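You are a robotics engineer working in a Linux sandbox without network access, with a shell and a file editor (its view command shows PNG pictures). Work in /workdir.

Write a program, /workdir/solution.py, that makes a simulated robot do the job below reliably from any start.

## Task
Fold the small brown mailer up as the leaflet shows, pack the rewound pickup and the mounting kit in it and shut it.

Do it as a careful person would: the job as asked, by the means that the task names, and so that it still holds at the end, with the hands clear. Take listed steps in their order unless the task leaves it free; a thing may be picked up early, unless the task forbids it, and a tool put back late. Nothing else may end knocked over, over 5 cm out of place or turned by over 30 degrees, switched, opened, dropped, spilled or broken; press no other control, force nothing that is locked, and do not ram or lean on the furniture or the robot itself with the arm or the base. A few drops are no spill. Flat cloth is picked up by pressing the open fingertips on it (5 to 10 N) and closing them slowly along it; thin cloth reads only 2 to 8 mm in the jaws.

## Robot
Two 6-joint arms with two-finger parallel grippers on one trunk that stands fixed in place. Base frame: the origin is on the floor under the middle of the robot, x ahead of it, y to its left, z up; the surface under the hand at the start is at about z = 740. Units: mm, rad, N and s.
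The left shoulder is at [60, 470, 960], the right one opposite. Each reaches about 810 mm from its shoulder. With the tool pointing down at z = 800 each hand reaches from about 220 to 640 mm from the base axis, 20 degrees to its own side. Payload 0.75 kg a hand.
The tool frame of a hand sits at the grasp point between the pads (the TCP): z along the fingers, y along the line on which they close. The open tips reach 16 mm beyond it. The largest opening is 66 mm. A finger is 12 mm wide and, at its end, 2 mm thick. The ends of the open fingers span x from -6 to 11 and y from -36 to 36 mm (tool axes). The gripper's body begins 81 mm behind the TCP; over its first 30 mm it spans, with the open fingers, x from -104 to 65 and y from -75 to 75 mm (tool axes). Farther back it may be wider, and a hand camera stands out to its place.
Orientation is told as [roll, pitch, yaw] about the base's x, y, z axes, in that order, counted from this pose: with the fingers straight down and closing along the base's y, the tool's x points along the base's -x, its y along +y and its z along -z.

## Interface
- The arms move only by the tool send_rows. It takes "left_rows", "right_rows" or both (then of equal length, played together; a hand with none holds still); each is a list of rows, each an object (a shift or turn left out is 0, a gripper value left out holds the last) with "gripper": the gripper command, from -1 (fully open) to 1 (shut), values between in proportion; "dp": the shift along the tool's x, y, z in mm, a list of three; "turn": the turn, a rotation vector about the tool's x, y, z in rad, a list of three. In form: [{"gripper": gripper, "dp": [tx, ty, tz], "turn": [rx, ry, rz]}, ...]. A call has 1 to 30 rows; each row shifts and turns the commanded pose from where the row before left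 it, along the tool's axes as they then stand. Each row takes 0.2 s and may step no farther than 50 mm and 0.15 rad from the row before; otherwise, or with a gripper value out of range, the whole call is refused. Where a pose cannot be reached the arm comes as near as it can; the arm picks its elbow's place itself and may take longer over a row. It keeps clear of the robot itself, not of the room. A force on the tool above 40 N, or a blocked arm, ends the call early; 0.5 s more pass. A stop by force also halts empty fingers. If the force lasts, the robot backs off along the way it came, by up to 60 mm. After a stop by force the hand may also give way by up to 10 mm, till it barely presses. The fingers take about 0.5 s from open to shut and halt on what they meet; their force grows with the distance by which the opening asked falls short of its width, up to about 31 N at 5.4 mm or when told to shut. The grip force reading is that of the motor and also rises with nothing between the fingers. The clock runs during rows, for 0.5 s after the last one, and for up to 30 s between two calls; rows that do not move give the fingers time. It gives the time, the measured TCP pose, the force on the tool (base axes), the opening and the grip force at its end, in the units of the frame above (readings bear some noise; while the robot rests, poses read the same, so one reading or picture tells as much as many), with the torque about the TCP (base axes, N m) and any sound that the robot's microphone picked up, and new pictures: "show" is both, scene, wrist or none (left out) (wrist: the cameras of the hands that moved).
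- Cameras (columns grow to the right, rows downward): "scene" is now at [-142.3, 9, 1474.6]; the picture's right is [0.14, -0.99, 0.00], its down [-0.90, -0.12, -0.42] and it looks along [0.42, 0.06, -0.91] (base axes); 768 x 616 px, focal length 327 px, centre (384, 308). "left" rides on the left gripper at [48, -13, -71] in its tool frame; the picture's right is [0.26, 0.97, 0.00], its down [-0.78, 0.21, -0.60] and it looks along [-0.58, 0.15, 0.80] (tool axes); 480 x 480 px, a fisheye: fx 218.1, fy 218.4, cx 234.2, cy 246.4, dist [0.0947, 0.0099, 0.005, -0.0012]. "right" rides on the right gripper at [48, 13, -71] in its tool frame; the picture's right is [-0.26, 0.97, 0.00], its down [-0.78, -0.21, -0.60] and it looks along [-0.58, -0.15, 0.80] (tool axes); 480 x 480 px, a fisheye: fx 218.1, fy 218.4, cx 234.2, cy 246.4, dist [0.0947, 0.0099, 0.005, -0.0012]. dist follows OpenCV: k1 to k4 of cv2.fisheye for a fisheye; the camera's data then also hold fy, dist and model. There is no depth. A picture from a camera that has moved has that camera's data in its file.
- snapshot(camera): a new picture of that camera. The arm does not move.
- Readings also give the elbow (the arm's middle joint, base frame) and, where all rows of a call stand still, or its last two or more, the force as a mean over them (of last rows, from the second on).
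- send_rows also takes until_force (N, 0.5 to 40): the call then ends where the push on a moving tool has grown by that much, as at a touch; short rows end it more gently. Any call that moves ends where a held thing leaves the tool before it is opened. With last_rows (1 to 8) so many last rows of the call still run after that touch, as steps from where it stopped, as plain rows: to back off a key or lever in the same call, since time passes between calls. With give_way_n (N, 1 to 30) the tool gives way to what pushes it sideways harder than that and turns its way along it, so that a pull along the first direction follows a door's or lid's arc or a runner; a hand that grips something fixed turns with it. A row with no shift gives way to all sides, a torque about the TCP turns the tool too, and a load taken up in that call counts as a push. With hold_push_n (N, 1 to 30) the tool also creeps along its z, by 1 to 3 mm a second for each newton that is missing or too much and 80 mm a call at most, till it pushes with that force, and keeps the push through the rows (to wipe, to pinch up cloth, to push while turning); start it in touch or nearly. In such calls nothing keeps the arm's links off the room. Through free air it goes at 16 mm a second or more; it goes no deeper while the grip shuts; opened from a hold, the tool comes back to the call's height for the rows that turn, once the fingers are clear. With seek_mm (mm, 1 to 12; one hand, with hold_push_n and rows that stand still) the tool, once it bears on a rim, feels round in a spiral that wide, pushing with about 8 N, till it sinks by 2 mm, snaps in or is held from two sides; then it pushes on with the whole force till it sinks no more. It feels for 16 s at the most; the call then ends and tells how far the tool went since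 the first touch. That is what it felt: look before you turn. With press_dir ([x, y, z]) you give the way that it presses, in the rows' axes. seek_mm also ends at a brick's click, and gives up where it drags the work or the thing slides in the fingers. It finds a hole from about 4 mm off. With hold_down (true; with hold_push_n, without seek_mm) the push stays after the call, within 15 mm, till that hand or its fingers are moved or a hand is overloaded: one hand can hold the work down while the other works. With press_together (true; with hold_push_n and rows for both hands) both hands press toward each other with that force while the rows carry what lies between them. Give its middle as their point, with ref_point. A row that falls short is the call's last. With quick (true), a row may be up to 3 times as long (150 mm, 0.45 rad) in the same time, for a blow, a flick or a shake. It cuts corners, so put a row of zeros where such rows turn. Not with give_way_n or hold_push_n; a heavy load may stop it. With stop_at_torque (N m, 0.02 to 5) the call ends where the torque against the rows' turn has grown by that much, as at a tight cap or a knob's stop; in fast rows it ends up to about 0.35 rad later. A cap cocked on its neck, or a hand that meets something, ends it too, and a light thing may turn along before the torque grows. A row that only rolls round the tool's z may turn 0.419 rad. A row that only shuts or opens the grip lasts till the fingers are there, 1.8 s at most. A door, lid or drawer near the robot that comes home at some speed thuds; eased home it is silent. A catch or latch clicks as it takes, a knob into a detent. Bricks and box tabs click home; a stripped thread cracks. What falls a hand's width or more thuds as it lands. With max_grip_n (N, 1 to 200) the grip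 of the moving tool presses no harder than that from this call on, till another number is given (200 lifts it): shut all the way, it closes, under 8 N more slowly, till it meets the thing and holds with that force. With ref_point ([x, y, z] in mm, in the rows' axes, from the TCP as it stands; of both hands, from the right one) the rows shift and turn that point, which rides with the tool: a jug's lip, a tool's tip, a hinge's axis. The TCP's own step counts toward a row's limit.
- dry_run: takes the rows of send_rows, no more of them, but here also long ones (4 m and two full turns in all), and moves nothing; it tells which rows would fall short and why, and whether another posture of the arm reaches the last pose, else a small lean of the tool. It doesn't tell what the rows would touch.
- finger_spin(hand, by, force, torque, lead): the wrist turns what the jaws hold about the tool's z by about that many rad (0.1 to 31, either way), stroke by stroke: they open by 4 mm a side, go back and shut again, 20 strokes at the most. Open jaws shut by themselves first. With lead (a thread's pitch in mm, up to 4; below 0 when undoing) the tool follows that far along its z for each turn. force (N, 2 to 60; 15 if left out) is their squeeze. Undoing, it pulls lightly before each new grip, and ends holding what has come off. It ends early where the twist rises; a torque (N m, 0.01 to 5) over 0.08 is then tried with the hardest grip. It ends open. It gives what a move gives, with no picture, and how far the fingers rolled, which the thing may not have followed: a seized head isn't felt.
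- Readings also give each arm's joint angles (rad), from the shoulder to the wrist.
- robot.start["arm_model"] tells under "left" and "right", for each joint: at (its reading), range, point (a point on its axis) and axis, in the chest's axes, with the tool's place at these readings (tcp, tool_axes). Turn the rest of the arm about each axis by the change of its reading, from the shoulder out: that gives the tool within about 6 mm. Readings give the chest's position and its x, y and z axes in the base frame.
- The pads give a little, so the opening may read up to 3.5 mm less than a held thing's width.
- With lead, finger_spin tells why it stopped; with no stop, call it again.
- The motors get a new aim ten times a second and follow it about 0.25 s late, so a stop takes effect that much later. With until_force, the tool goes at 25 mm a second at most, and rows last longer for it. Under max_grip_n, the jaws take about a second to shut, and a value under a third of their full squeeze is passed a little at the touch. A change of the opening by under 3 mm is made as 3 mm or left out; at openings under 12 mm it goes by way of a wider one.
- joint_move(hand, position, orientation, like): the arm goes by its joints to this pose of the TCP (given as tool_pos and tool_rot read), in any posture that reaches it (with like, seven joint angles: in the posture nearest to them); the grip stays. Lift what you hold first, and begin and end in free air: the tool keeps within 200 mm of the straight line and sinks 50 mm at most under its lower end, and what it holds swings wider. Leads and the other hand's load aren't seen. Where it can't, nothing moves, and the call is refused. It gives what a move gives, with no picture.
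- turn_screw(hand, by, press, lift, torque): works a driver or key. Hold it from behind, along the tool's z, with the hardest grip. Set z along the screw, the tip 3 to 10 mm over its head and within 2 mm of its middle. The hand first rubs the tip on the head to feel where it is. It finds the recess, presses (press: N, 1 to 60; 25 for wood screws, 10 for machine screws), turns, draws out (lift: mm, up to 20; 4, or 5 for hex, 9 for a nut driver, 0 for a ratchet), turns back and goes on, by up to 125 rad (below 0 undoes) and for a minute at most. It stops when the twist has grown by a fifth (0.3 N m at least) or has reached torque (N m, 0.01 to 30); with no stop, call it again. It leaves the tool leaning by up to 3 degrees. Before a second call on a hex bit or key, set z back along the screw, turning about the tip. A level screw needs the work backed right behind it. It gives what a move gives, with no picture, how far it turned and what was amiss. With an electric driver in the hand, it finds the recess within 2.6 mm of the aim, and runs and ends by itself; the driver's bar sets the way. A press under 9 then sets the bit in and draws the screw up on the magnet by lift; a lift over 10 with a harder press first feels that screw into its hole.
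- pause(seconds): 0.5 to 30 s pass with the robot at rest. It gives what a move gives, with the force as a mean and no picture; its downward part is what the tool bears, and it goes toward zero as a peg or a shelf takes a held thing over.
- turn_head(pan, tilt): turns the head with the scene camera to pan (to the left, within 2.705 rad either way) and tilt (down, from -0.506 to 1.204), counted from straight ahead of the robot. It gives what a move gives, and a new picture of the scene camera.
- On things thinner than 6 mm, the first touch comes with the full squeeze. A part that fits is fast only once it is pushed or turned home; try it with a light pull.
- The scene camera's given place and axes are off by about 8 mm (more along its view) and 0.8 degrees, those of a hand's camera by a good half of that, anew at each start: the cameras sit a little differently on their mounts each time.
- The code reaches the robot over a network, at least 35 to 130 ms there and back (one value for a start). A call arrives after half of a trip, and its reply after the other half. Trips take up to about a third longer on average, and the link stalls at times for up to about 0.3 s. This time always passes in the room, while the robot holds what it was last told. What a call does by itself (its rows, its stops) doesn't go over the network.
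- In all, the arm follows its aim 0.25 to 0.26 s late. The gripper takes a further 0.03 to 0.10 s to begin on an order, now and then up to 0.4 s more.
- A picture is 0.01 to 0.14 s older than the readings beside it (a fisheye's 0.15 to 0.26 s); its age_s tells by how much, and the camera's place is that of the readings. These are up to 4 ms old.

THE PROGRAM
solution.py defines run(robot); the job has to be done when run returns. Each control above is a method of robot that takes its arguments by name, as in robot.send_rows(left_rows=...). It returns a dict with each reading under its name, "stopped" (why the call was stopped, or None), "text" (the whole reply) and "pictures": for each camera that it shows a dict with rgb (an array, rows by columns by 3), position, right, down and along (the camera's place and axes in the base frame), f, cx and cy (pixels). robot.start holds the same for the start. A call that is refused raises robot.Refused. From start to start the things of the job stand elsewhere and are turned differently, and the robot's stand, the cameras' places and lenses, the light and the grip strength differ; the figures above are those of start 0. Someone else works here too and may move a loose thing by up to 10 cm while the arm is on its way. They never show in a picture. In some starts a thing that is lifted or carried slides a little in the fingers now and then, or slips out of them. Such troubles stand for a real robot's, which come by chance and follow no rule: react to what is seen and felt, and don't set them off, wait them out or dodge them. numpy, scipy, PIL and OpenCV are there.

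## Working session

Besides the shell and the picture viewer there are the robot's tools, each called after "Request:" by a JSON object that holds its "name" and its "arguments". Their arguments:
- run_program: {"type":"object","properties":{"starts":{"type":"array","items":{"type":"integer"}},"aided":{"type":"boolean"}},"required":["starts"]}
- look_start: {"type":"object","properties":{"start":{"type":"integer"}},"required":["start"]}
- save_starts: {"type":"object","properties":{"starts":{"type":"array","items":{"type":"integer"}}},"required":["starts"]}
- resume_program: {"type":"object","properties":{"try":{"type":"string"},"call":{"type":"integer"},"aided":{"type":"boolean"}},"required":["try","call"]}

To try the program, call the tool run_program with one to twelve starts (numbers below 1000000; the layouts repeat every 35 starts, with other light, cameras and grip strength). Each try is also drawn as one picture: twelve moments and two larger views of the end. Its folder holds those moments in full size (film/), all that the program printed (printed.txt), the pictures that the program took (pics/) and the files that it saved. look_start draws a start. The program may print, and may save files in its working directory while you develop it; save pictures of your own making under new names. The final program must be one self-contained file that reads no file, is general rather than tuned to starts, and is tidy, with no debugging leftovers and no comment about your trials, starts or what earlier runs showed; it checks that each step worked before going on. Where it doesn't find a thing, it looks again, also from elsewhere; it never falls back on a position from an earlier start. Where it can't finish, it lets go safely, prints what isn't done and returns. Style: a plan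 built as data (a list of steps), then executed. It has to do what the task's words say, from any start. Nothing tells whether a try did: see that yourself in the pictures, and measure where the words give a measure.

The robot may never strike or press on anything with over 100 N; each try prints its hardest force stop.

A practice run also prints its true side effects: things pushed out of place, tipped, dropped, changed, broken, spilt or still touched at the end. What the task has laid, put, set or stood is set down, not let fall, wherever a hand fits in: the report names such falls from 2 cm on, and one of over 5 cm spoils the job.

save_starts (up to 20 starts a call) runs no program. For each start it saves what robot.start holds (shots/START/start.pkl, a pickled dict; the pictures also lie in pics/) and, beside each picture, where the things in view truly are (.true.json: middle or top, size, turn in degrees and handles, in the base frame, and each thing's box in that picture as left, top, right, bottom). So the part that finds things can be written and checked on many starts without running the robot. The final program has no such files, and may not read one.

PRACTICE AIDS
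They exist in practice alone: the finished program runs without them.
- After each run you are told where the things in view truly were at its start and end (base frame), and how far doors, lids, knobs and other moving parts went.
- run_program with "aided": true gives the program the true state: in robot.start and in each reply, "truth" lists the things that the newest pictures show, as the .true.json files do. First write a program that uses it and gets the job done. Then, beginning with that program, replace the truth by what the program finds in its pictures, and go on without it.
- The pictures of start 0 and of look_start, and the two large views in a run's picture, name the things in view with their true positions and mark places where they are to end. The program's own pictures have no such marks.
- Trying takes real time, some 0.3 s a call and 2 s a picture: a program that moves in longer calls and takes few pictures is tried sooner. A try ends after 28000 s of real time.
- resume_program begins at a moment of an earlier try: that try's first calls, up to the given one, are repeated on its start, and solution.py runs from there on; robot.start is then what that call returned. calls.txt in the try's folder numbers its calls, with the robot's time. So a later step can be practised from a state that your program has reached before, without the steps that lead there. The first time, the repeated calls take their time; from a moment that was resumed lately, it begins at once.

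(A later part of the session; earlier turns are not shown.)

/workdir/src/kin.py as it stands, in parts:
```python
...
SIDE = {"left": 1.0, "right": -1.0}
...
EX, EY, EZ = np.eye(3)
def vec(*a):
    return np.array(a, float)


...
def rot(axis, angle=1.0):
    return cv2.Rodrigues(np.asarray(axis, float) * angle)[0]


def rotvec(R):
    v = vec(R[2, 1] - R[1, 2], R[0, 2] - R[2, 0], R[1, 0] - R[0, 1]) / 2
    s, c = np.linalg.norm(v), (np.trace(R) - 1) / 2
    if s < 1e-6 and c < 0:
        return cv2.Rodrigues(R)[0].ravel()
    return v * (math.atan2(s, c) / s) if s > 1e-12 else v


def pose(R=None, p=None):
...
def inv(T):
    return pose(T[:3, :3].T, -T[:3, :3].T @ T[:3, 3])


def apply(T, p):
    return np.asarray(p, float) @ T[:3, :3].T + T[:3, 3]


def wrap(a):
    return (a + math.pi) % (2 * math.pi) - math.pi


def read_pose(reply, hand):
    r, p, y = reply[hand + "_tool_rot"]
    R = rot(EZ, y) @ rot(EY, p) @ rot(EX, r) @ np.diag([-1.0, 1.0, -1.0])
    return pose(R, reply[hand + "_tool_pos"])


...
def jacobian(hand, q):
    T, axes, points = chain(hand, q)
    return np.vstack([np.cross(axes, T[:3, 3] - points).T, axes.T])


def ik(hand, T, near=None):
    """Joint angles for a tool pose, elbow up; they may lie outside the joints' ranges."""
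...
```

```bash
cd /workdir && ls runs/004_start7 && cat > an1.py <<'E'
import sys; sys.path.insert(0,'/workdir/src')
from kin import *
import pickle
np.set_printoptions(precision=4,suppress=True,linewidth=200)
for run in ('004_start7','004_start15','004_start42'):
  L=pickle.load(open(f'runs/{run}/log.pkl','rb'))
  for h in SIDE:
    E=[];S=[];Tq=[];prev=None;G=[];tags=[]
    for d in L:
        if not d['tag'].startswith(h) and d['tag']!='start': continue
        qc=ik(h,d['cmd'][h]); q=ik(h,read_pose(d,h))
        if prev is not None:
            E.append(qc-q); S.append(q-prev); tags.append(d['tag'])
            J=jacobian(h,q); Tq.append(J.T@np.r_[np.array(d[h+'_contact_force'])*1e-3,d[h+'_moment']])
        prev=q
    E,S,Tq=map(np.array,(E,S,Tq))
    print(run,h)
    for j in range(6):
        m=np.abs(S[:,j])>0.03
        A=np.c_[np.sign(S[m,j]),np.ones(m.sum())]
        c,*_=np.linalg.lstsq(A,E[m,j],rcond=None)
        A2=np.c_[E[:,j],np.ones(len(E))]
        k,*_=np.linalg.lstsq(A2,Tq[:,j],rcond=None)
        print('  j',j,m.sum(),'lag,bias',c,'res %.4f'%np.std(E[m,j]-A@c),' k,t0',k,'res %.3f'%np.std(Tq[:,j]-A2@k))
E
python3 an1.py
```

```text
calls.txt
film
film.png
log.pkl
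pics
printed.txt
solution.py
004_start7 left
  j 0 22 lag,bias [ 0.0039 -0.0009] res 0.0022  k,t0 [-114.2741   -0.1017] res 0.900
  j 1 31 lag,bias [ 0.0151 -0.0054] res 0.0070  k,t0 [8.3879 0.8336] res 0.875
  j 2 34 lag,bias [ 0.0061 -0.001 ] res 0.0058  k,t0 [-350.8725    0.0296] res 2.898
  j 3 21 lag,bias [ 0.0004 -0.    ] res 0.0048  k,t0 [-4.1885  0.0173] res 0.298
  j 4 27 lag,bias [0.0015 0.0015] res 0.0055  k,t0 [116.7118  -0.0146] res 2.664
  j 5 25 lag,bias [0.0026 0.0001] res 0.0054  k,t0 [-1.2258 -0.0033] res 0.050
004_start7 right
  j 0 28 lag,bias [0.003  0.0011] res 0.0019  k,t0 [-172.7653   -0.0287] res 0.932
  j 1 20 lag,bias [ 0.0115 -0.0108] res 0.0140  k,t0 [20.4374  1.1598] res 1.513
  j 2 30 lag,bias [0.0056 0.0022] res 0.0093  k,t0 [-331.5893    1.0164] res 3.319
  j 3 24 lag,bias [0.0009 0.0072] res 0.0055  k,t0 [-4.3748  0.1324] res 0.311
  j 4 29 lag,bias [ 0.004  -0.0017] res 0.0063  k,t0 [131.6994   0.5329] res 3.234
  j 5 30 lag,bias [ 0.0026 -0.0047] res 0.0044  k,t0 [1.732  0.0103] res 0.045
004_start15 left
  j 0 23 lag,bias [ 0.0028 -0.0005] res 0.0018  k,t0 [-53.5059  -0.0509] res 1.011
  j 1 30 lag,bias [ 0.0151 -0.0052] res 0.0070  k,t0 [30.2318  0.9802] res 1.015
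  j 2 34 lag,bias [ 0.0079 -0.0024] res 0.0037  k,t0 [-515.0862   -0.6851] res 1.712
  j 3 21 lag,bias [ 0.0024 -0.0019] res 0.0043  k,t0 [7.8607 0.0188] res 0.350
  j 4 27 lag,bias [0.0031 0.0007] res 0.0047  k,t0 [226.427    0.0694] res 2.755
  j 5 25 lag,bias [ 0.0027 -0.0016] res 0.0043  k,t0 [0.1307 0.0035] res 0.054
004_start15 right
  j 0 28 lag,bias [0.0026 0.0013] res 0.0011  k,t0 [-259.5694   -0.1157] res 0.932
  j 1 19 lag,bias [ 0.0146 -0.0081] res 0.0149  k,t0 [0.5729 0.8365] res 1.531
  j 2 29 lag,bias [ 0.0066 -0.001 ] res 0.0072  k,t0 [-419.853    -0.6208] res 2.124
  j 3 24 lag,bias [0.0019 0.0052] res 0.0053  k,t0 [-8.4998  0.1151] res 0.272
  j 4 29 lag,bias [ 0.0043 -0.0011] res 0.0049  k,t0 [178.8223   0.2556] res 3.007
  j 5 31 lag,bias [ 0.0027 -0.0044] res 0.0049  k,t0 [-0.7696  0.0063] res 0.055
004_start42 left
  j 0 22 lag,bias [ 0.0033 -0.0005] res 0.0018  k,t0 [-78.5854   0.0052] res 0.962
  j 1 30 lag,bias [ 0.0149 -0.0067] res 0.0071  k,t0 [8.0319 0.8856] res 0.884
  j 2 34 lag,bias [0.0054 0.0002] res 0.0049  k,t0 [-437.4531    0.5883] res 2.623
  j 3 21 lag,bias [ 0.0006 -0.0006] res 0.0060  k,t0 [6.4458 0.0492] res 0.293
  j 4 28 lag,bias [-0.     0.001] res 0.0050  k,t0 [56.9082  0.0756] res 2.738
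  j 5 25 lag,bias [ 0.0036 -0.0003] res 0.0060  k,t0 [-0.7295  0.0009] res 0.056
004_start42 right
  j 0 28 lag,bias [0.0028 0.0011] res 0.0013  k,t0 [-243.9634   -0.0116] res 0.910
  j 1 21 lag,bias [ 0.0133 -0.0095] res 0.0128  k,t0 [31.3086  1.3227] res 1.555
  j 2 28 lag,bias [ 0.007  -0.0015] res 0.0072  k,t0 [-489.8768   -0.6929] res 2.000
  j 3 24 lag,bias [-0.      0.0053] res 0.0038  k,t0 [-6.3617  0.1239] res 0.315
  j 4 29 lag,bias [ 0.0037 -0.0007] res 0.0054  k,t0 [194.8153   0.3257] res 3.249
  j 5 31 lag,bias [ 0.0018 -0.004 ] res 0.0033  k,t0 [-1.2017 -0.009 ] res 0.044
```

```bash
cd /workdir && cat > src/cam.py <<'E'


class View:
    """A picture with its camera; T places the camera (x right, y down, z along)."""

    def __init__(self, pic):
        self.rgb = np.ascontiguousarray(pic["rgb"])
        U, _, Vt = np.linalg.svd(np.column_stack([pic["right"], pic["down"], pic["along"]]))
        self.T = pose(U @ Vt, pic["position"])
        self.f = vec(pic["f"], pic.get("fy", pic["f"]))
        self.c = vec(pic["cx"], pic["cy"])
        self.dist = pic.get("dist")

    def pixels(self, P):
        """Pixels of points given in the camera's own frame."""
        P = np.asarray(P, float)
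        if self.dist is None:
            return P[..., :2] / np.maximum(P[..., 2:], 1e-3) * self.f + self.c
        r = np.hypot(P[..., 0], P[..., 1]) + 1e-9
        a = np.minimum(np.arctan2(r, P[..., 2]), 1.6)
        k, s = self.dist, a * a
        a = a * (1 + s * (k[0] + s * (k[1] + s * (k[2] + s * k[3]))))
        return P[..., :2] * (a / r)[..., None] * self.f + self.c

    def project(self, P, T=None):
        return self.pixels(apply(inv(self.T if T is None else T), P))

    def rays(self, uv):
        """Unit rays through pixels, in the camera's own frame."""
        m = (np.asarray(uv, float) - self.c) / self.f
        r = np.linalg.norm(m, axis=-1) + 1e-9
        if self.dist is None:
            a = np.arctan(r)
        else:
            k, a = self.dist, r.copy()
            for _ in range(12):
                s = a * a
                a = r / (1 + s * (k[0] + s * (k[1] + s * (k[2] + s * k[3]))))
        return np.concatenate([m * (np.sin(a) / r)[..., None], np.cos(a)[..., None]], axis=-1)
E
cat > dev.py <<'E'
import pickle, json, glob, os
exec(open('/workdir/src/kin.py').read()); exec(open('/workdir/src/cam.py').read())
np.set_printoptions(precision=2,suppress=True,linewidth=200)
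MID={'':(0,0),'back wall':(0,81),'front wall':(0,-80.8),'left back ear':(-102.4,79.5),'left front ear':(-102.4,-79.5),'right back ear':(102.4,79.5),'right front ear':(102.4,-79.5),
'left inner wall':(-177.7,0),'right inner wall':(177.7,0),'left outer wall':(-113,0),'right outer wall':(113,0),'left wall top':(-145.7,0),'right wall top':(145.7,0),'lid':(0,160.4),'left lid wing':(-93.3,160.8),'right lid wing':(93.3,160.8),'tuck flap':(0,236)}
def flat_truth(things):
    A=[];B=[]
    for t in things:
        n=t['name']
        if n.startswith('small brown mailer') and n[19:] in MID: A.append(MID[n[19:]]);B.append(t['centre'][:2])
    A=np.array(A,float);B=np.array(B,float);a=A-A.mean(0);b=B-B.mean(0)
    th=math.atan2((a[:,0]*b[:,1]-a[:,1]*b[:,0]).sum(),(a*b).sum())
    R=rot(EZ,th); return pose(R,np.r_[B.mean(0)-R[:2,:2]@A.mean(0),740])
def shot(i):
    d=pickle.load(open(f'/workdir/shots/{i}/start.pkl','rb'))
    th=[t for c in ['scene','left','right'] for t in json.load(open(f'/workdir/shots/{i}/pics/000_{c}.true.json'))['things']]
    return d,th
def rectify(v,M,T=None,z=3,s=2.5,xr=(-230,230),yr=(-140,290)):
    X,Y=np.meshgrid(np.arange(xr[0],xr[1],1/s),np.arange(yr[1],yr[0],-1/s))
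    uv=v.project(apply(M,np.stack([X,Y,X*0+z],-1)),T).astype(np.float32)
    return cv2.remap(v.rgb,uv[...,0],uv[...,1],cv2.INTER_CUBIC)
def save(name,rgb): cv2.imwrite('/workdir/v/'+name+'.png',np.ascontiguousarray(rgb[...,::-1]))
def grid(ims,n):
    ims=list(ims)
    while len(ims)%n: ims.append(ims[0]*0)
    return np.vstack([np.hstack(ims[i:i+n]) for i in range(0,len(ims),n)])
E
python3 - <<'E'
exec(open('/workdir/dev.py').read())
L=pickle.load(open('/workdir/runs/004_start15/log.pkl','rb'))
ims=[]
for d in L:
    if d['tag'].startswith('snap'):
        for c,p in d['pics'].items():
            if c!='scene': ims.append(cv2.resize(p['rgb'],(320,320),interpolation=cv2.INTER_AREA))
save('a',grid(ims[:12]+ims[24:36],6))
E
```

```text
(no output)
```

View /workdir/v/a.png

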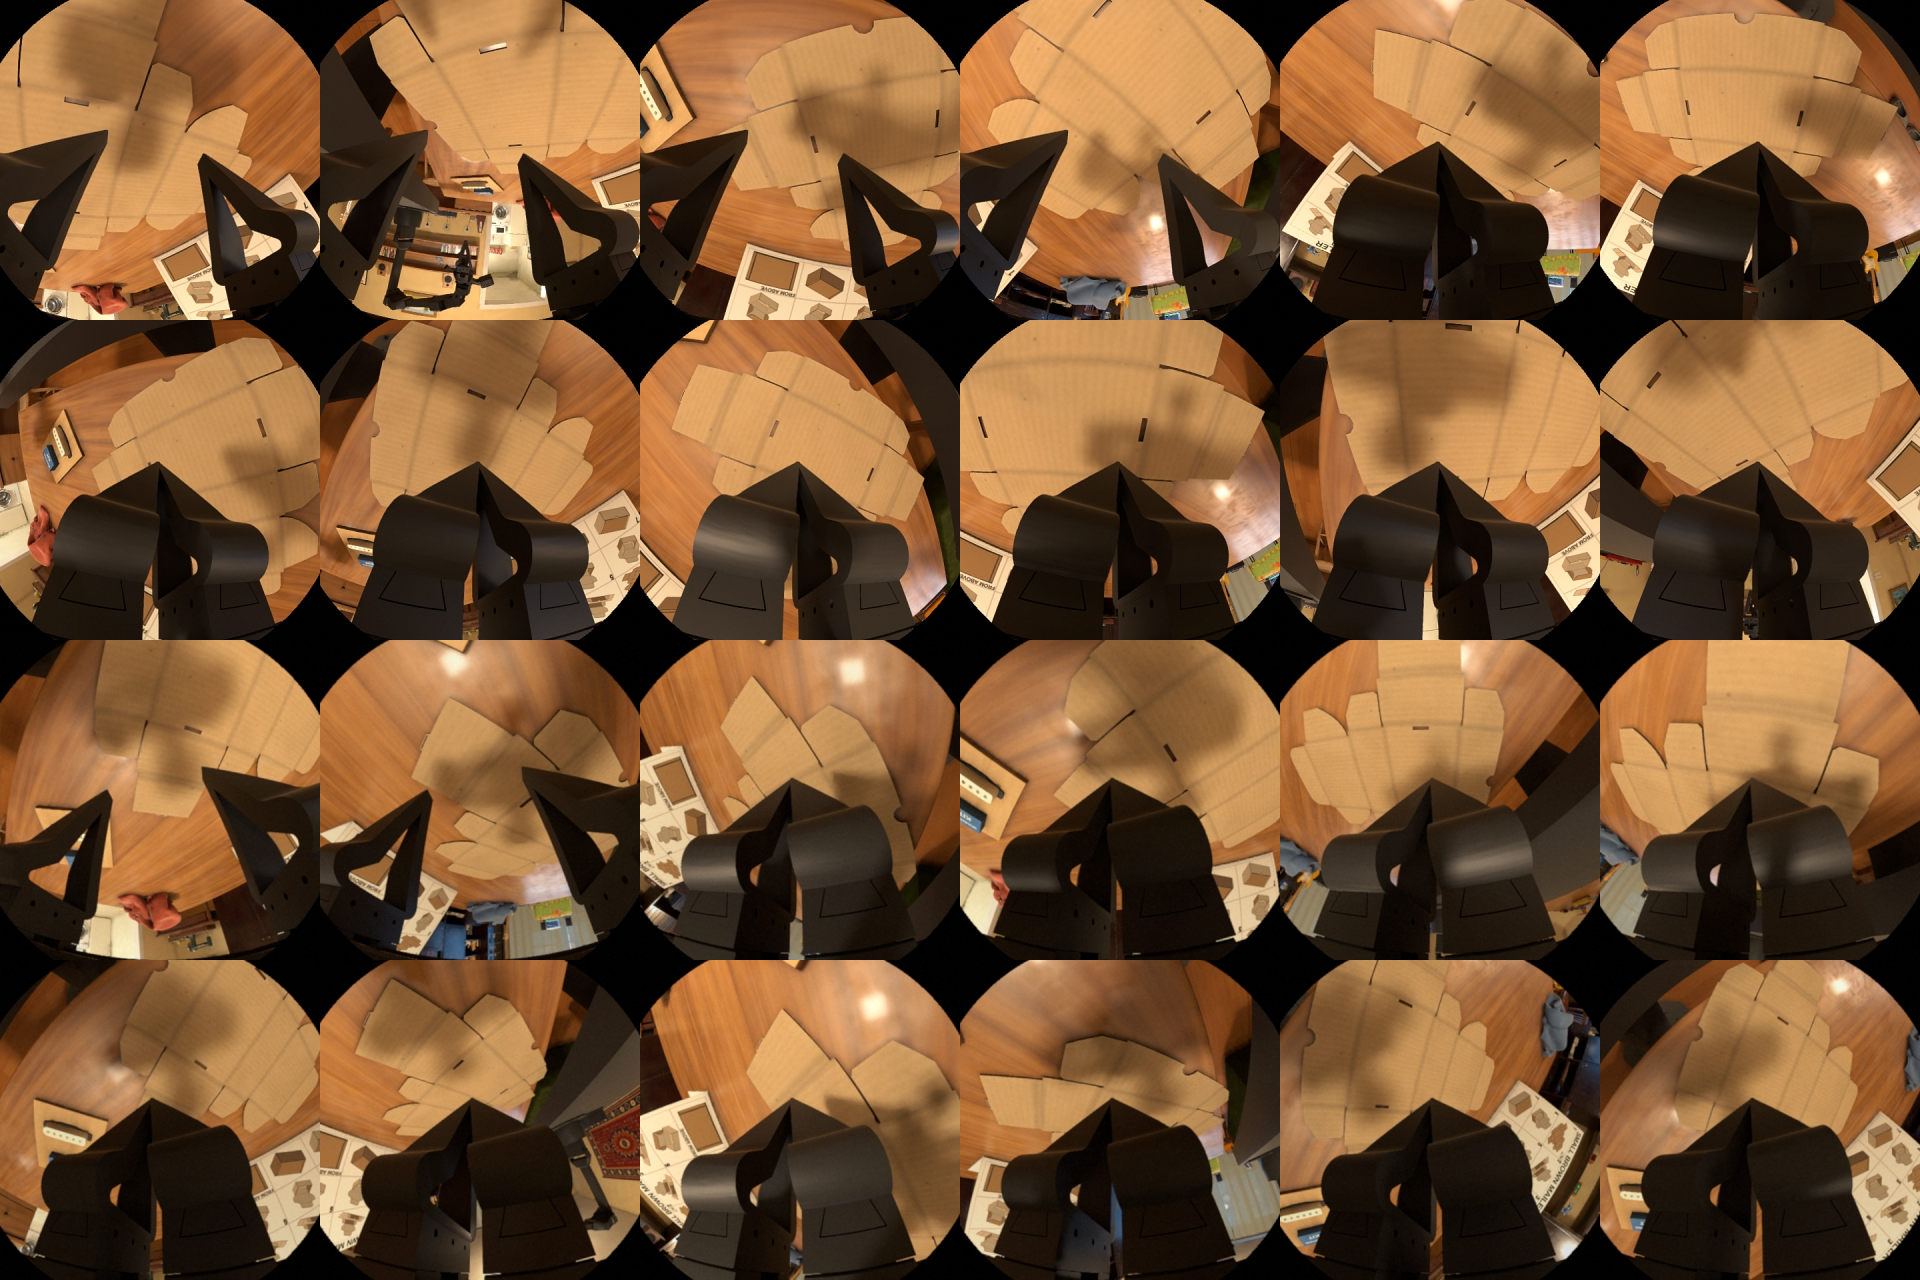

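```bash
cd /workdir && cat > an1.py <<'E'
exec(open('/workdir/dev.py').read())
from scipy.optimize import least_squares
np.set_printoptions(precision=4,suppress=True,linewidth=200)
for run in ('004_start7','004_start15','004_start42'):
  L=pickle.load(open(f'runs/{run}/log.pkl','rb'))
  for h in SIDE:
    D=[d for d in L if d['tag'].startswith(h) or d['tag']=='start']
    C0=D[0]['cmd'][h]
    Q=np.array([ik(h,read_pose(d,h)) for d in D])
    def model(x):
        K=pose(rot(x[3:6])@C0[:3,:3],C0[:3,3]+x[:3])@inv(C0)
        Qc=np.array([ik(h,K@d['cmd'][h]) for d in D])
        out=[];q=Q[0].copy()
        for i in range(1,len(D)):
            A,B=K@D[i-1]['cmd'][h],K@D[i]['cmd'][h]; w=rotvec(A[:3,:3].T@B[:3,:3]); q=Q[i-1].copy()
            for t in np.linspace(0,1,7)[1:]:
                qc=ik(h,pose(A[:3,:3]@rot(w,t),A[:3,3]+t*(B[:3,3]-A[:3,3])))
                qc[1]+=x[12]; qc[2]+=x[13]
                q=np.clip(q,qc-np.abs(x[6:12]),qc+np.abs(x[6:12]))
            out.append(wrap(Q[i]-q))
        return np.array(out)
    s=least_squares(lambda x:model(x).ravel(),np.r_[np.zeros(6),np.ones(6)*.005,0,0],loss='soft_l1',f_scale=.002,x_scale=np.r_[1,1,1,[.003]*11])
    r=model(s.x)
    print(run,h,'p0',s.x[:3],'rot0',rotvec(rot(s.x[3:6])@C0[:3,:3]@np.diag([-1,1,-1])),'\n   lag',s.x[6:12],'bias',s.x[12:],'res',r.std(0))
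print(np.c_[r,[('small' in d['tag']) for d in D[1:]],Q[1:,1:3],np.diff(Q,axis=0)[:,1:3]][:20])
E
python3 an1.py; python3 - <<'E'
exec(open('/workdir/dev.py').read())
d,th=shot(0)
M=flat_truth(th)
im=rectify(View(d['pictures']['left']),M,s=3,xr=(-250,250),yr=(-160,300))
save('a',im)
E
```

```text
004_start7 left p0 [ 1.2052 -0.7059  5.267 ] rot0 [-0.0001 -0.0034 -0.0009] 
   lag [0.0032 0.0172 0.0081 0.0034 0.0035 0.0033] bias [0.0138 0.0088] res [0.0021 0.0054 0.0044 0.0032 0.0042 0.0046]
004_start7 right p0 [0.2168 0.363  5.5344] rot0 [ 0.0044 -0.0031 -0.0023] 
   lag [0.0029 0.0214 0.0102 0.002  0.006  0.0032] bias [0.0189 0.0124] res [0.0017 0.0058 0.0056 0.0036 0.0046 0.0037]
004_start15 left p0 [0.2566 0.204  4.5325] rot0 [ 0.0019 -0.0011  0.0005] 
   lag [0.0028 0.0166 0.0083 0.0034 0.0042 0.0031] bias [0.016  0.0037] res [0.0018 0.0039 0.0033 0.0032 0.0036 0.0037]
004_start15 right p0 [ 0.3997 -0.191   6.653 ] rot0 [ 0.0034 -0.0024 -0.0006] 
   lag [0.0027 0.0228 0.0091 0.0035 0.006  0.0037] bias [0.0227 0.0065] res [0.0011 0.0047 0.0041 0.0033 0.0039 0.0041]
004_start42 left p0 [ 0.9075 -0.6279  4.7676] rot0 [-0.0004 -0.0035 -0.0004] 
   lag [0.0033 0.0164 0.007  0.0034 0.0033 0.0043] bias [0.0137 0.0088] res [0.0016 0.0051 0.0038 0.0046 0.0037 0.005 ]
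004_start42 right p0 [-0.6797 -1.3681  4.8712] rot0 [-0.0002  0.0003 -0.0057] 
   lag [0.0029 0.0204 0.009  0.001  0.0051 0.0024] bias [ 0.0253 -0.0003] res [0.0013 0.0045 0.0039 0.003  0.0038 0.0033]
[[ 0.0051 -0.0113 -0.0043  0.0035  0.0019  0.0038  0.     -0.0883  2.0599 -0.1541  0.4768]
 [-0.0013 -0.0014  0.0059  0.0021 -0.004  -0.0017  0.      0.8103  1.2356  0.8986 -0.8243]
 [-0.0009  0.0027 -0.001   0.0012  0.0007 -0.0026  1.      0.7901  1.2596 -0.0202  0.024 ]
 [ 0.0005  0.0048 -0.0064  0.0015  0.0029 -0.0053  0.      0.7805  1.154  -0.0097 -0.1057]
 [-0.0011  0.0011 -0.0005  0.0004  0.0016 -0.0044  0.      0.6855  1.282  -0.095   0.1281]
 [-0.0004  0.001  -0.0032  0.0008 -0.0007 -0.0062  1.      0.5972  1.4055 -0.0883  0.1234]
 [ 0.0006  0.0022 -0.0035  0.0008 -0.0002  0.0013  0.      0.7621  1.2729  0.1649 -0.1326]
 [ 0.0023  0.0001  0.0029 -0.0024  0.0028  0.0043  0.      0.7703  1.2977  0.0082  0.0248]
 [-0.0015  0.0016 -0.0035  0.0016  0.0042 -0.0039  1.      0.7879  1.284   0.0176 -0.0137]
 [ 0.0008  0.0044 -0.0052 -0.0009  0.0025  0.0005  0.      0.8253  1.1272  0.0374 -0.1569]
 [ 0.0023  0.0002  0.0017 -0.0026 -0.0014  0.0055  0.      0.8689  0.8287  0.0436 -0.2985]
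 [-0.0004  0.0043 -0.0027  0.001  -0.0003  0.0014  1.      0.8522  0.9636 -0.0167  0.135 ]
 [ 0.0001  0.0028 -0.0032  0.0006  0.0057 -0.0018  0.      0.825   1.2257 -0.0272  0.262 ]
 [ 0.0008 -0.0029  0.0036 -0.0024 -0.0029 -0.0005  0.      0.5999  1.3637 -0.2251  0.138 ]
 [ 0.0007 -0.0014  0.0025 -0.0006  0.0003  0.0013  1.      0.5985  1.3375 -0.0014 -0.0261]
 [ 0.0013 -0.0002 -0.0023 -0.0013  0.0023  0.002   0.      0.5262  1.6245 -0.0723  0.2869]
 [-0.0002 -0.0009  0.0001  0.0029 -0.0005  0.0003  0.      0.9212  1.1508  0.395  -0.4737]
 [-0.0007 -0.0022  0.0028  0.     -0.0026 -0.0008  1.      0.9592  1.0635  0.038  -0.0873]
 [-0.0015 -0.0052 -0.0001  0.0013  0.0009 -0.0005  0.      0.5325  1.7607 -0.4267  0.6972]
 [ 0.0003  0.0009 -0.0035 -0.0012  0.0078  0.0013  0.      0.5632  1.4811  0.0308 -0.2796]]
```

View /workdir/v/a.png

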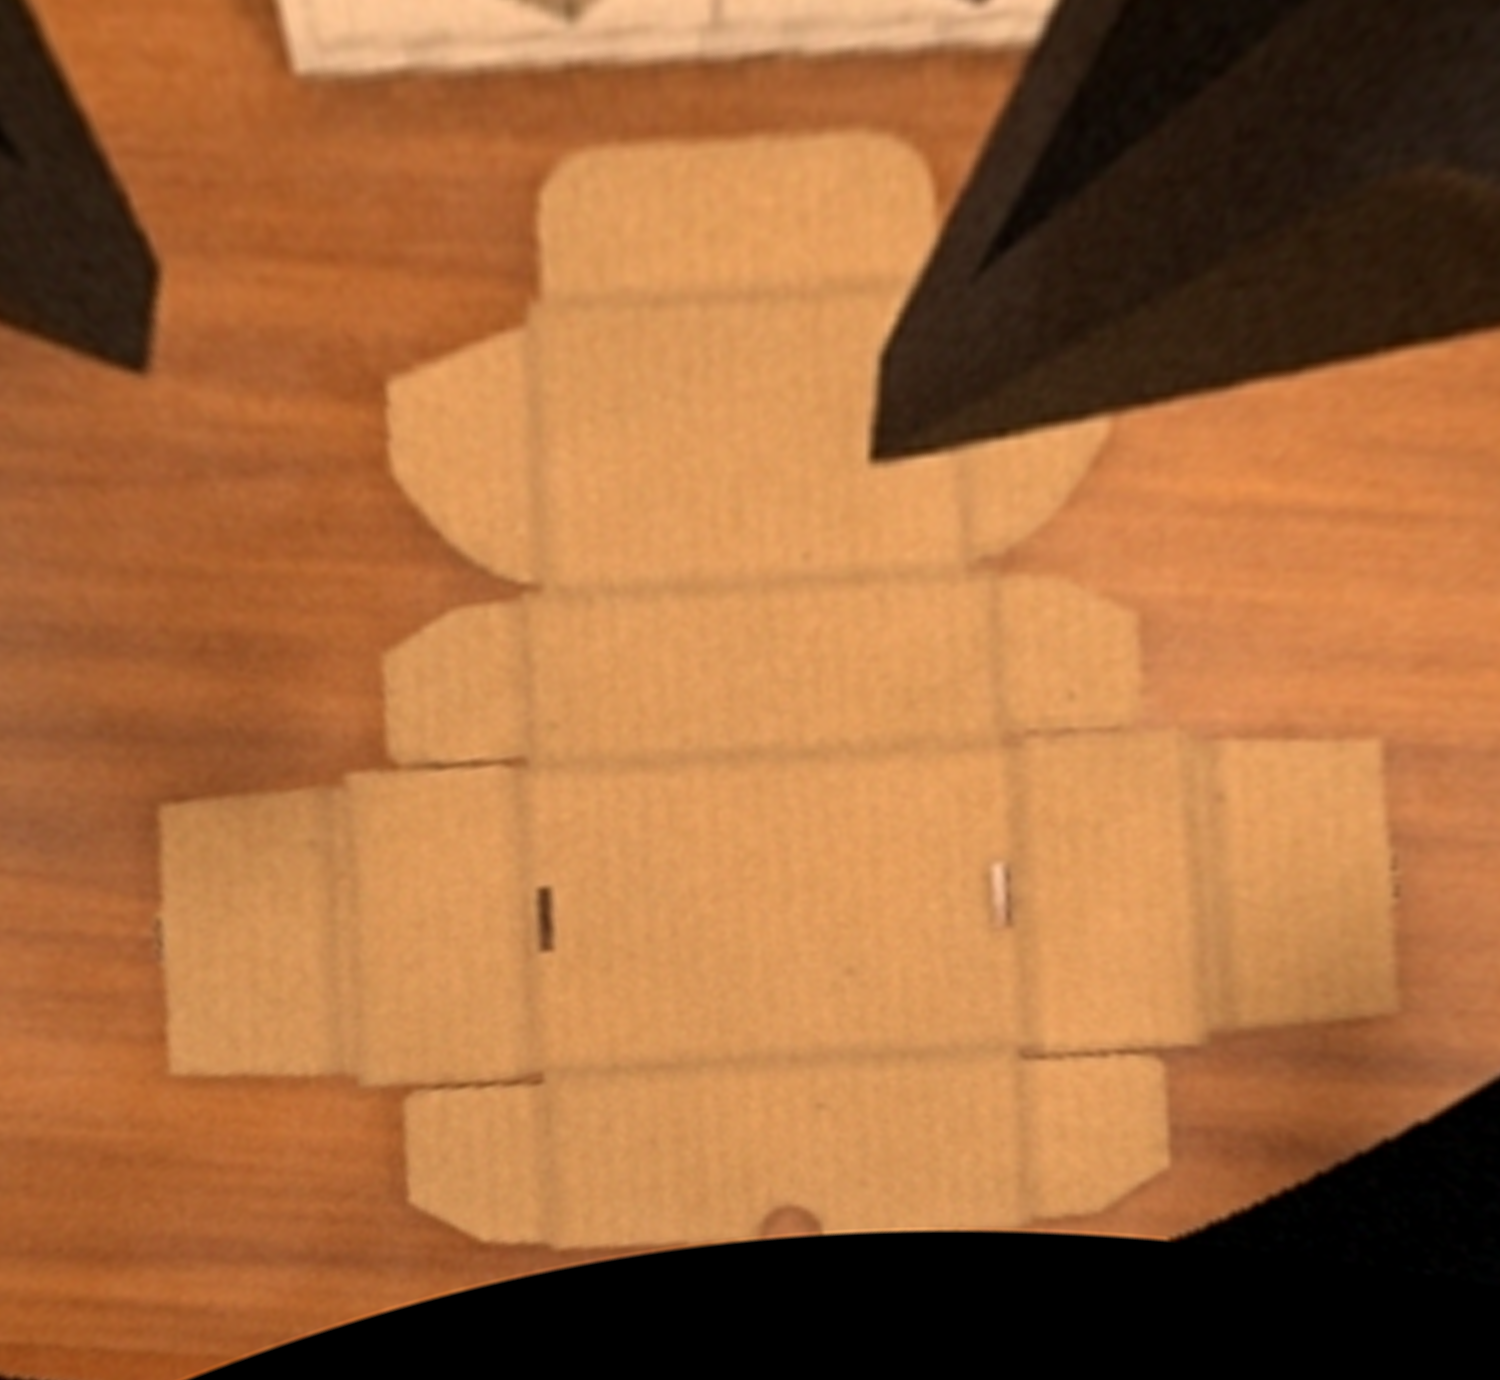

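```bash
cd /workdir && cat > src/model.py <<'E'


# The blank in its own frame: origin under the base's middle, X to the right, Y toward the lid.
CARD = 3.0


def mirrored(half):
    return half + [(-x, y) for x, y in half[::-1]]


def cut_out():
    """name: (parent, point on the crease, crease axis, outline)."""
    notch = [(10 * math.cos(a), -110.3 + 10 * math.sin(a)) for a in np.radians([0, 30, 60])]
    corner = [(46 + 20 * math.cos(a), 241.5 + 20 * math.sin(a)) for a in np.radians([0, 22, 45, 68, 90])]
    panels = {
        "base": (None, (0, 0), (1, 0), mirrored([(83.2, -51.5), (83.2, 51.5)])),
        "front": ("base", (0, -51.5), (-1, 0), mirrored(notch[::-1] + [(80, -110.3), (80, -51.5)])),
        "back": ("base", (0, 51.5), (1, 0), mirrored([(80, 51.5), (80, 110.4)])),
        "lid": ("back", (0, 110.4), (1, 0), mirrored([(72, 110.4), (72, 210.1)])),
        "tuck": ("lid", (0, 210.1), (1, 0), mirrored([(66, 210.1)] + corner)),
    }
    ear = [(80, 53.5), (126, 53.5), (126, 89), (102, 106), (80, 108)]
    wing = [(72, 113), (80, 114.5), (95, 124), (107, 136), (116, 150), (119.5, 160), (119.5, 183), (72, 202)]
    for side, s in (("left", -1), ("right", 1)):
        for name, parent, x, outline in (
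                ("outer", "base", 83.2, [(83.2, -52), (142.3, -52), (142.3, 52), (83.2, 52)]),
                ("top", side + " outer", 142.3, [(142.3, -48.3), (149, -48.3), (149, 48.3), (142.3, 48.3)]),
                ("inner", side + " top", 149, [(149, -48.3), (205.7, -45.3), (205.7, 45.3), (149, 48.3)]),
                ("back ear", "back", 80, ear),
                ("front ear", "front", 80, [(x, -y) for x, y in ear[::-1]]),
                ("wing", "lid", 72, wing)):
            panels[side + " " + name] = (parent, (s * x, 0), (0, -s), [(s * x, y) for x, y in outline[::s]])
    return panels


PANELS = cut_out()
E
cat >> dev.py <<'E'
exec(open('/workdir/src/model.py').read())
E
cat > flatfit.py <<'E'
exec(open('/workdir/dev.py').read())
from scipy.ndimage import map_coordinates, gaussian_filter
def outline_samples(step=5):
    S=4;im=np.zeros((500*S,500*S),np.uint8)
    for n,(_,_,_,o) in PANELS.items(): cv2.fillPoly(im,[np.int32((np.array(o)+[250,200])*S)],1)
    im=cv2.morphologyEx(im,cv2.MORPH_CLOSE,np.ones((13,13)))
    P=[];N=[]
    for n,(_,_,_,o) in PANELS.items():
        o=np.array(o,float)
        for a,b in zip(o,np.roll(o,-1,0)):
            l=np.linalg.norm(b-a);t=(b-a)/l;nn=vec(t[1],-t[0]);k=max(1,int(l/step))
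            for u in (np.arange(k)+.5)/k:
                p=a+u*(b-a);q=np.int32((p+nn*1.5+[250,200])*S)
                if not im[q[1],q[0]]: P.append(p);N.append(nn)
    return np.c_[P,np.zeros(len(P))],np.c_[N,np.zeros(len(P))]
OP,ON=outline_samples()
def feat(rgb):
    f=gaussian_filter(rgb.astype(np.float32),(0.8,0.8,0))
    R,G,B=f[...,0],f[...,1],f[...,2]
    hue=(G-B)/np.maximum(R-B,12)
    ok=(R>55)&(R-B>25)
    return hue,np.log(G+8),cv2.erode(ok.astype(np.uint8),np.ones((3,3))).astype(np.float32)
def fit(v,C,sched=(28,20,14,9,6,4,3,3)):
    """C: camera in mailer frame"""
    hue,lg,ok=feat(v.rgb);C0=C.copy()
    for w in sched:
        P=OP.copy();P[:,2]=np.where(((C[:3,3]-P)*ON).sum(1)>0,0.0,3.0)*0+3
        uv=v.project(P,C);t=v.project(P+np.cross(EZ,ON),C)-uv;n=np.c_[-t[:,1],t[:,0]];n/=np.linalg.norm(n,axis=1)[:,None]
        n*=np.sign(((v.project(P+ON,C)-uv)*n).sum(1))[:,None]
        s=np.arange(-w-4,w+4.1,.5);tt=np.c_[-n[:,1],n[:,0]]
        def samp(im): return np.mean([map_coordinates(im,np.moveaxis((uv[:,None]+k*tt[:,None]+s[None,:,None]*n[:,None])[...,::-1],-1,0),order=1) for k in(-1.5,0,1.5)],0)
        H,Lg,O=samp(hue),samp(lg),samp(ok)
        k=2 if w<8 else 5
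        d=lambda A,k:A[:,8-k:A.shape[1]-8-k]-A[:,8+k:A.shape[1]-8+k]
        resp=np.clip(d(H,k),-.1,.12)*6+np.clip(d(Lg,k),-.3,.4)*(1.5 if w<8 else .5)
        resp*=(d(H,7)>0.03)*(O[:,:-16]>.9)*(O[:,16:]>.9)
        i=resp.argmax(1);sc=resp.max(1);off=s[8:-8][i]
        good=(sc>.18)&(np.abs(off)<w)
        if good.sum()<15: return None,0,0
        J=np.stack([((v.project(P,C@pose(rot(e[3:]),e[:3]))-uv)*n).sum(1) for e in np.diag([1,1,1,.01,.01,.01])*.1],1)*10
        x=np.zeros(6)
        for it in range(8):
            r=off-J@x;W=good/(1+(r/max(w/(1+it),.7))**2)**2
            x=np.linalg.solve(J.T@(J*W[:,None])+np.eye(6)*.02,J.T@(W*off))
        C=C@pose(rot(x[3:]*.01),x[:3])
    inl=good&(np.abs(r)<1.2)
    cov=np.linalg.inv(J[inl].T@J[inl]+np.eye(6)*1e-4)
    return C,inl.sum(),np.sqrt(np.diag(cov)).max()
def fit_multi(v,C,Ttool):
    best=(None,0,0)
    rng=np.random.default_rng(0)
    for k in range(8):
        D=Ttool@pose(rot(rng.normal(size=3)*.04*(k>0)),rng.normal(size=3)*4*(k>0))@inv(Ttool)
        r=fit(v,D@C)
        if r[1]>best[1]: best=r
    return best
if __name__=='__main__':
    out={};acc=[]
    for run in ('004_start7','004_start15','004_start42'):
        L=pickle.load(open(f'runs/{run}/log.pkl','rb'));M=flat_truth(L[0]['truth']);out[run]=[]
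        for d in L:
            for c,p in d['pics'].items():
                if c=='scene':continue
                v=View(p);Tt=inv(M)@read_pose(d,c)
                C,n,sd=fit_multi(v,inv(M)@v.T,Tt)
                if C is None: continue
                out[run].append(dict(hand=c,C=M@C,n=n,sd=sd,read=read_pose(d,c),cam=v.T,pic=p,M=M,opening=d[c+'_opening']))
    pickle.dump(out,open('fits.pkl','wb'))
    for run,o in out.items():
        if run!='004_start15': continue
        for f in o:
            Tt=f['C']@inv(f['cam'])@f['read']
            print(run,f['hand'],f['n'],'%.1f'%f['sd'],'dp',Tt[:3,3]-f['read'][:3,3],'drot(tool,deg)',np.degrees(rotvec(f['read'][:3,:3].T@Tt[:3,:3])),'q',ik(f['hand'],f['read']))
E
time python3 flatfit.py
```

```text
004_start15 right 161 1.4 dp [-6.3  12.14  3.89] drot(tool,deg) [-2.85 -2.07 -3.42] q [ 0.75  0.29  1.44 -0.    1.43  0.75]
004_start15 left 250 1.2 dp [ 1.49  3.63 -2.01] drot(tool,deg) [-2.76  0.65 -1.93] q [-0.89  0.24  1.48  0.    1.43 -0.89]
004_start15 left 129 0.7 dp [3.6  2.79 0.25] drot(tool,deg) [-0.8   2.41 -1.54] q [-0.88  0.43  1.88  0.28  0.85 -0.03]
004_start15 left 117 1.7 dp [-4.31 -1.75 -5.94] drot(tool,deg) [ 1.65  0.3  -1.29] q [-0.76  0.24  2.22 -0.95  0.46  1.74]
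004_start15 left 140 0.5 dp [-2.77  6.91 -3.61] drot(tool,deg) [-2.16  0.66 -1.52] q [-0.96  0.72  1.26 -0.18  1.07 -0.75]
004_start15 left 117 0.6 dp [-1.03  0.68 -4.51] drot(tool,deg) [-2.6  -1.13 -1.55] q [-0.75  0.53  1.6  -0.1   0.95 -1.59]
004_start15 left 116 0.9 dp [ 3.95  5.06 -0.94] drot(tool,deg) [-1.43 -0.27 -1.48] q [-1.15  0.65  1.37  0.46  0.96 -1.92]
004_start15 left 149 0.6 dp [ 0.65  5.66 -3.48] drot(tool,deg) [-1.83  0.16 -1.12] q [-1.    0.3   1.89  0.09  0.8  -1.32]
004_start15 left 115 0.6 dp [-4.72  1.53 -3.54] drot(tool,deg) [-1.48  2.54 -1.76] q [-0.7   0.49  1.67 -0.69  1.    0.01]
004_start15 left 121 0.7 dp [ 1.82  4.67 -2.34] drot(tool,deg) [-1.59  2.45 -1.43] q [-0.99  0.43  1.69  0.12  1.05 -0.05]
004_start15 left 157 0.6 dp [-4.93  2.86 -1.91] drot(tool,deg) [-2.68 -0.47 -1.85] q [-0.71  0.75  1.21 -0.47  1.32 -1.17]
004_start15 left 68 0.7 dp [ 1.15  2.96 -1.71] drot(tool,deg) [-2.57  0.45 -1.66] q [-0.91  0.46  1.85  0.05  0.84 -1.21]
004_start15 left 85 1.5 dp [4.67 8.46 0.07] drot(tool,deg) [ 0.22  3.23 -0.9 ] q [-1.05  0.54  1.62  0.11  0.89  0.28]
004_start15 left 93 1.2 dp [ 1.2   3.72 -6.17] drot(tool,deg) [ 2.3   0.96 -1.06] q [-0.74  0.4   1.78 -0.34  0.7   1.45]
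004_start15 left 75 1.2 dp [-4.44  4.36 -3.95] drot(tool,deg) [-2.37 -0.63 -1.27] q [-0.84  0.86  1.05 -0.19  1.23 -0.8 ]
004_start15 left 63 2.0 dp [-2.34  7.86 -4.  ] drot(tool,deg) [-0.19  1.62 -2.18] q [-0.9   0.61  1.54 -0.17  1.    0.92]
004_start15 left 137 0.7 dp [3.67 5.82 0.37] drot(tool,deg) [-1.89 -0.88 -1.66] q [-1.21  0.71  1.32  0.55  1.29 -1.38]
004_start15 left 66 0.9 dp [ 2.82  7.52 -3.24] drot(tool,deg) [ 1.19  0.73 -1.17] q [-0.89  0.59  1.62 -0.    0.78  1.33]
004_start15 left 106 0.5 dp [ 7.94  3.55 -0.23] drot(tool,deg) [ 1.25  2.44 -1.05] q [-0.98  0.42  1.94  0.52  0.68  0.69]
004_start15 left 104 1.0 dp [-3.17  6.84 -3.52] drot(tool,deg) [-0.02  2.77 -1.99] q [-0.88  0.76  1.1  -0.27  1.17  1.14]
004_start15 left 146 0.7 dp [ 2.62  6.7  -4.72] drot(tool,deg) [-1.23  1.32 -1.02] q [-0.98  0.44  1.69  0.4   0.64 -0.4 ]
004_start15 left 140 0.4 dp [-2.07 -1.45 -5.51] drot(tool,deg) [ 1.32  2.07 -0.75] q [-0.7   0.11  2.27 -0.59  0.46  1.04]
004_start15 left 68 1.0 dp [ 1.97  9.13 -1.84] drot(tool,deg) [ 0.78  2.97 -0.82] q [-0.9   0.68  1.4   0.01  1.06  0.69]
004_start15 left 92 0.5 dp [-0.14  4.47 -2.4 ] drot(tool,deg) [-1.1   2.71 -1.3 ] q [-0.84  0.61  1.52  0.02  1.02  0.18]
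004_start15 right 144 0.5 dp [-15.56  11.6    1.8 ] drot(tool,deg) [-3.12 -2.44 -3.16] q [ 1.19  0.81  1.22 -0.43  0.95  0.72]
004_start15 right 115 0.7 dp [-8.05  9.93  6.56] drot(tool,deg) [-3.77  0.31 -2.94] q [0.98 0.78 1.15 0.05 0.82 1.61]
004_start15 right 88 1.2 dp [-7.84 10.63  1.17] drot(tool,deg) [-4.1   1.59 -3.61] q [ 1.02  0.69  1.28 -0.08  1.14  1.69]
004_start15 right 181 0.3 dp [-9.22 10.33  2.04] drot(tool,deg) [ 0.54 -3.98 -3.23] q [ 0.9   0.76  1.27 -0.03  1.05 -0.33]
004_start15 right 131 0.5 dp [-15.76  11.5   -1.5 ] drot(tool,deg) [-0.91 -3.53 -3.29] q [ 1.24  0.76  1.3  -0.58  1.14 -0.05]
004_start15 right 65 1.0 dp [-9.52 13.23  2.84] drot(tool,deg) [-3.62 -0.81 -3.22] q [ 0.99  0.82  1.13 -0.07  1.22  1.06]
004_start15 right 154 0.6 dp [-10.98   9.2    1.02] drot(tool,deg) [ 3.32 -2.4  -3.46] q [ 1.07  0.87  0.82 -0.02  1.44 -1.16]
004_start15 right 116 0.3 dp [-9.87  9.41  3.58] drot(tool,deg) [ 3.55 -2.25 -3.07] q [ 1.02  0.82  1.23 -0.12  0.91 -1.24]
004_start15 right 122 0.9 dp [-7.88 12.    2.83] drot(tool,deg) [-4.03  0.28 -3.41] q [0.98 0.6  1.37 0.03 1.13 1.36]
004_start15 right 169 0.5 dp [-1.61  3.38  0.83] drot(tool,deg) [ 3.22 -2.38 -3.46] q [ 0.73  0.52  1.63  0.78  0.89 -1.23]
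004_start15 right 59 0.9 dp [-14.24   9.15  -2.65] drot(tool,deg) [-2.53 -3.63 -2.96] q [ 1.19  0.92  1.15 -0.71  1.27  0.08]
004_start15 right 123 0.6 dp [-7.47 10.09  8.1 ] drot(tool,deg) [-0.11 -3.31 -2.74] q [ 1.05  0.53  1.76  0.15  0.5  -0.13]
004_start15 right 126 0.9 dp [-12.2    7.44   7.25] drot(tool,deg) [-4.18  1.25 -2.41] q [ 1.11  0.56  1.49 -0.2   0.52  1.79]
004_start15 right 149 1.0 dp [-5.77  6.59  4.51] drot(tool,deg) [-4.56 -0.28 -2.87] q [1.01 0.56 1.46 0.29 0.81 1.29]
004_start15 right 116 0.5 dp [-11.38  12.45   1.99] drot(tool,deg) [-2.45 -3.27 -3.1 ] q [ 1.09  0.71  1.35 -0.    1.07  0.49]
004_start15 right 129 0.5 dp [-15.09  11.73   2.76] drot(tool,deg) [-1.52 -3.46 -2.9 ] q [ 1.22  0.85  1.1  -0.34  1.02  0.15]
004_start15 right 75 0.5 dp [-7.22  9.33  3.73] drot(tool,deg) [ 3.65 -1.12 -3.39] q [ 1.01  0.92  0.94  0.17  1.18 -1.6 ]
004_start15 right 92 0.6 dp [-9.65  9.2   1.11] drot(tool,deg) [ 3.35 -2.76 -3.46] q [ 1.03  0.87  0.99 -0.01  1.3  -1.2 ]
004_start15 right 116 0.8 dp [-13.02  12.7    5.23] drot(tool,deg) [-3.56 -0.37 -2.6 ] q [ 1.13  0.64  1.46 -0.35  0.67  1.42]
004_start15 right 127 0.7 dp [-9.16 11.5   4.85] drot(tool,deg) [-3.3  -1.78 -3.  ] q [ 1.05  0.63  1.33 -0.03  1.01  0.81]
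004_start15 right 117 0.8 dp [-19.91  13.27   3.61] drot(tool,deg) [-2.23  1.72 -2.47] q [ 1.22  0.65  1.55 -0.88  0.52  2.14]
004_start15 right 122 0.8 dp [-12.61  12.21   2.92] drot(tool,deg) [-3.66 -1.19 -2.71] q [ 1.14  0.66  1.32 -0.31  0.91  1.12]
real	1m2.555s
user	1m2.509s
sys	0m0.188s
```

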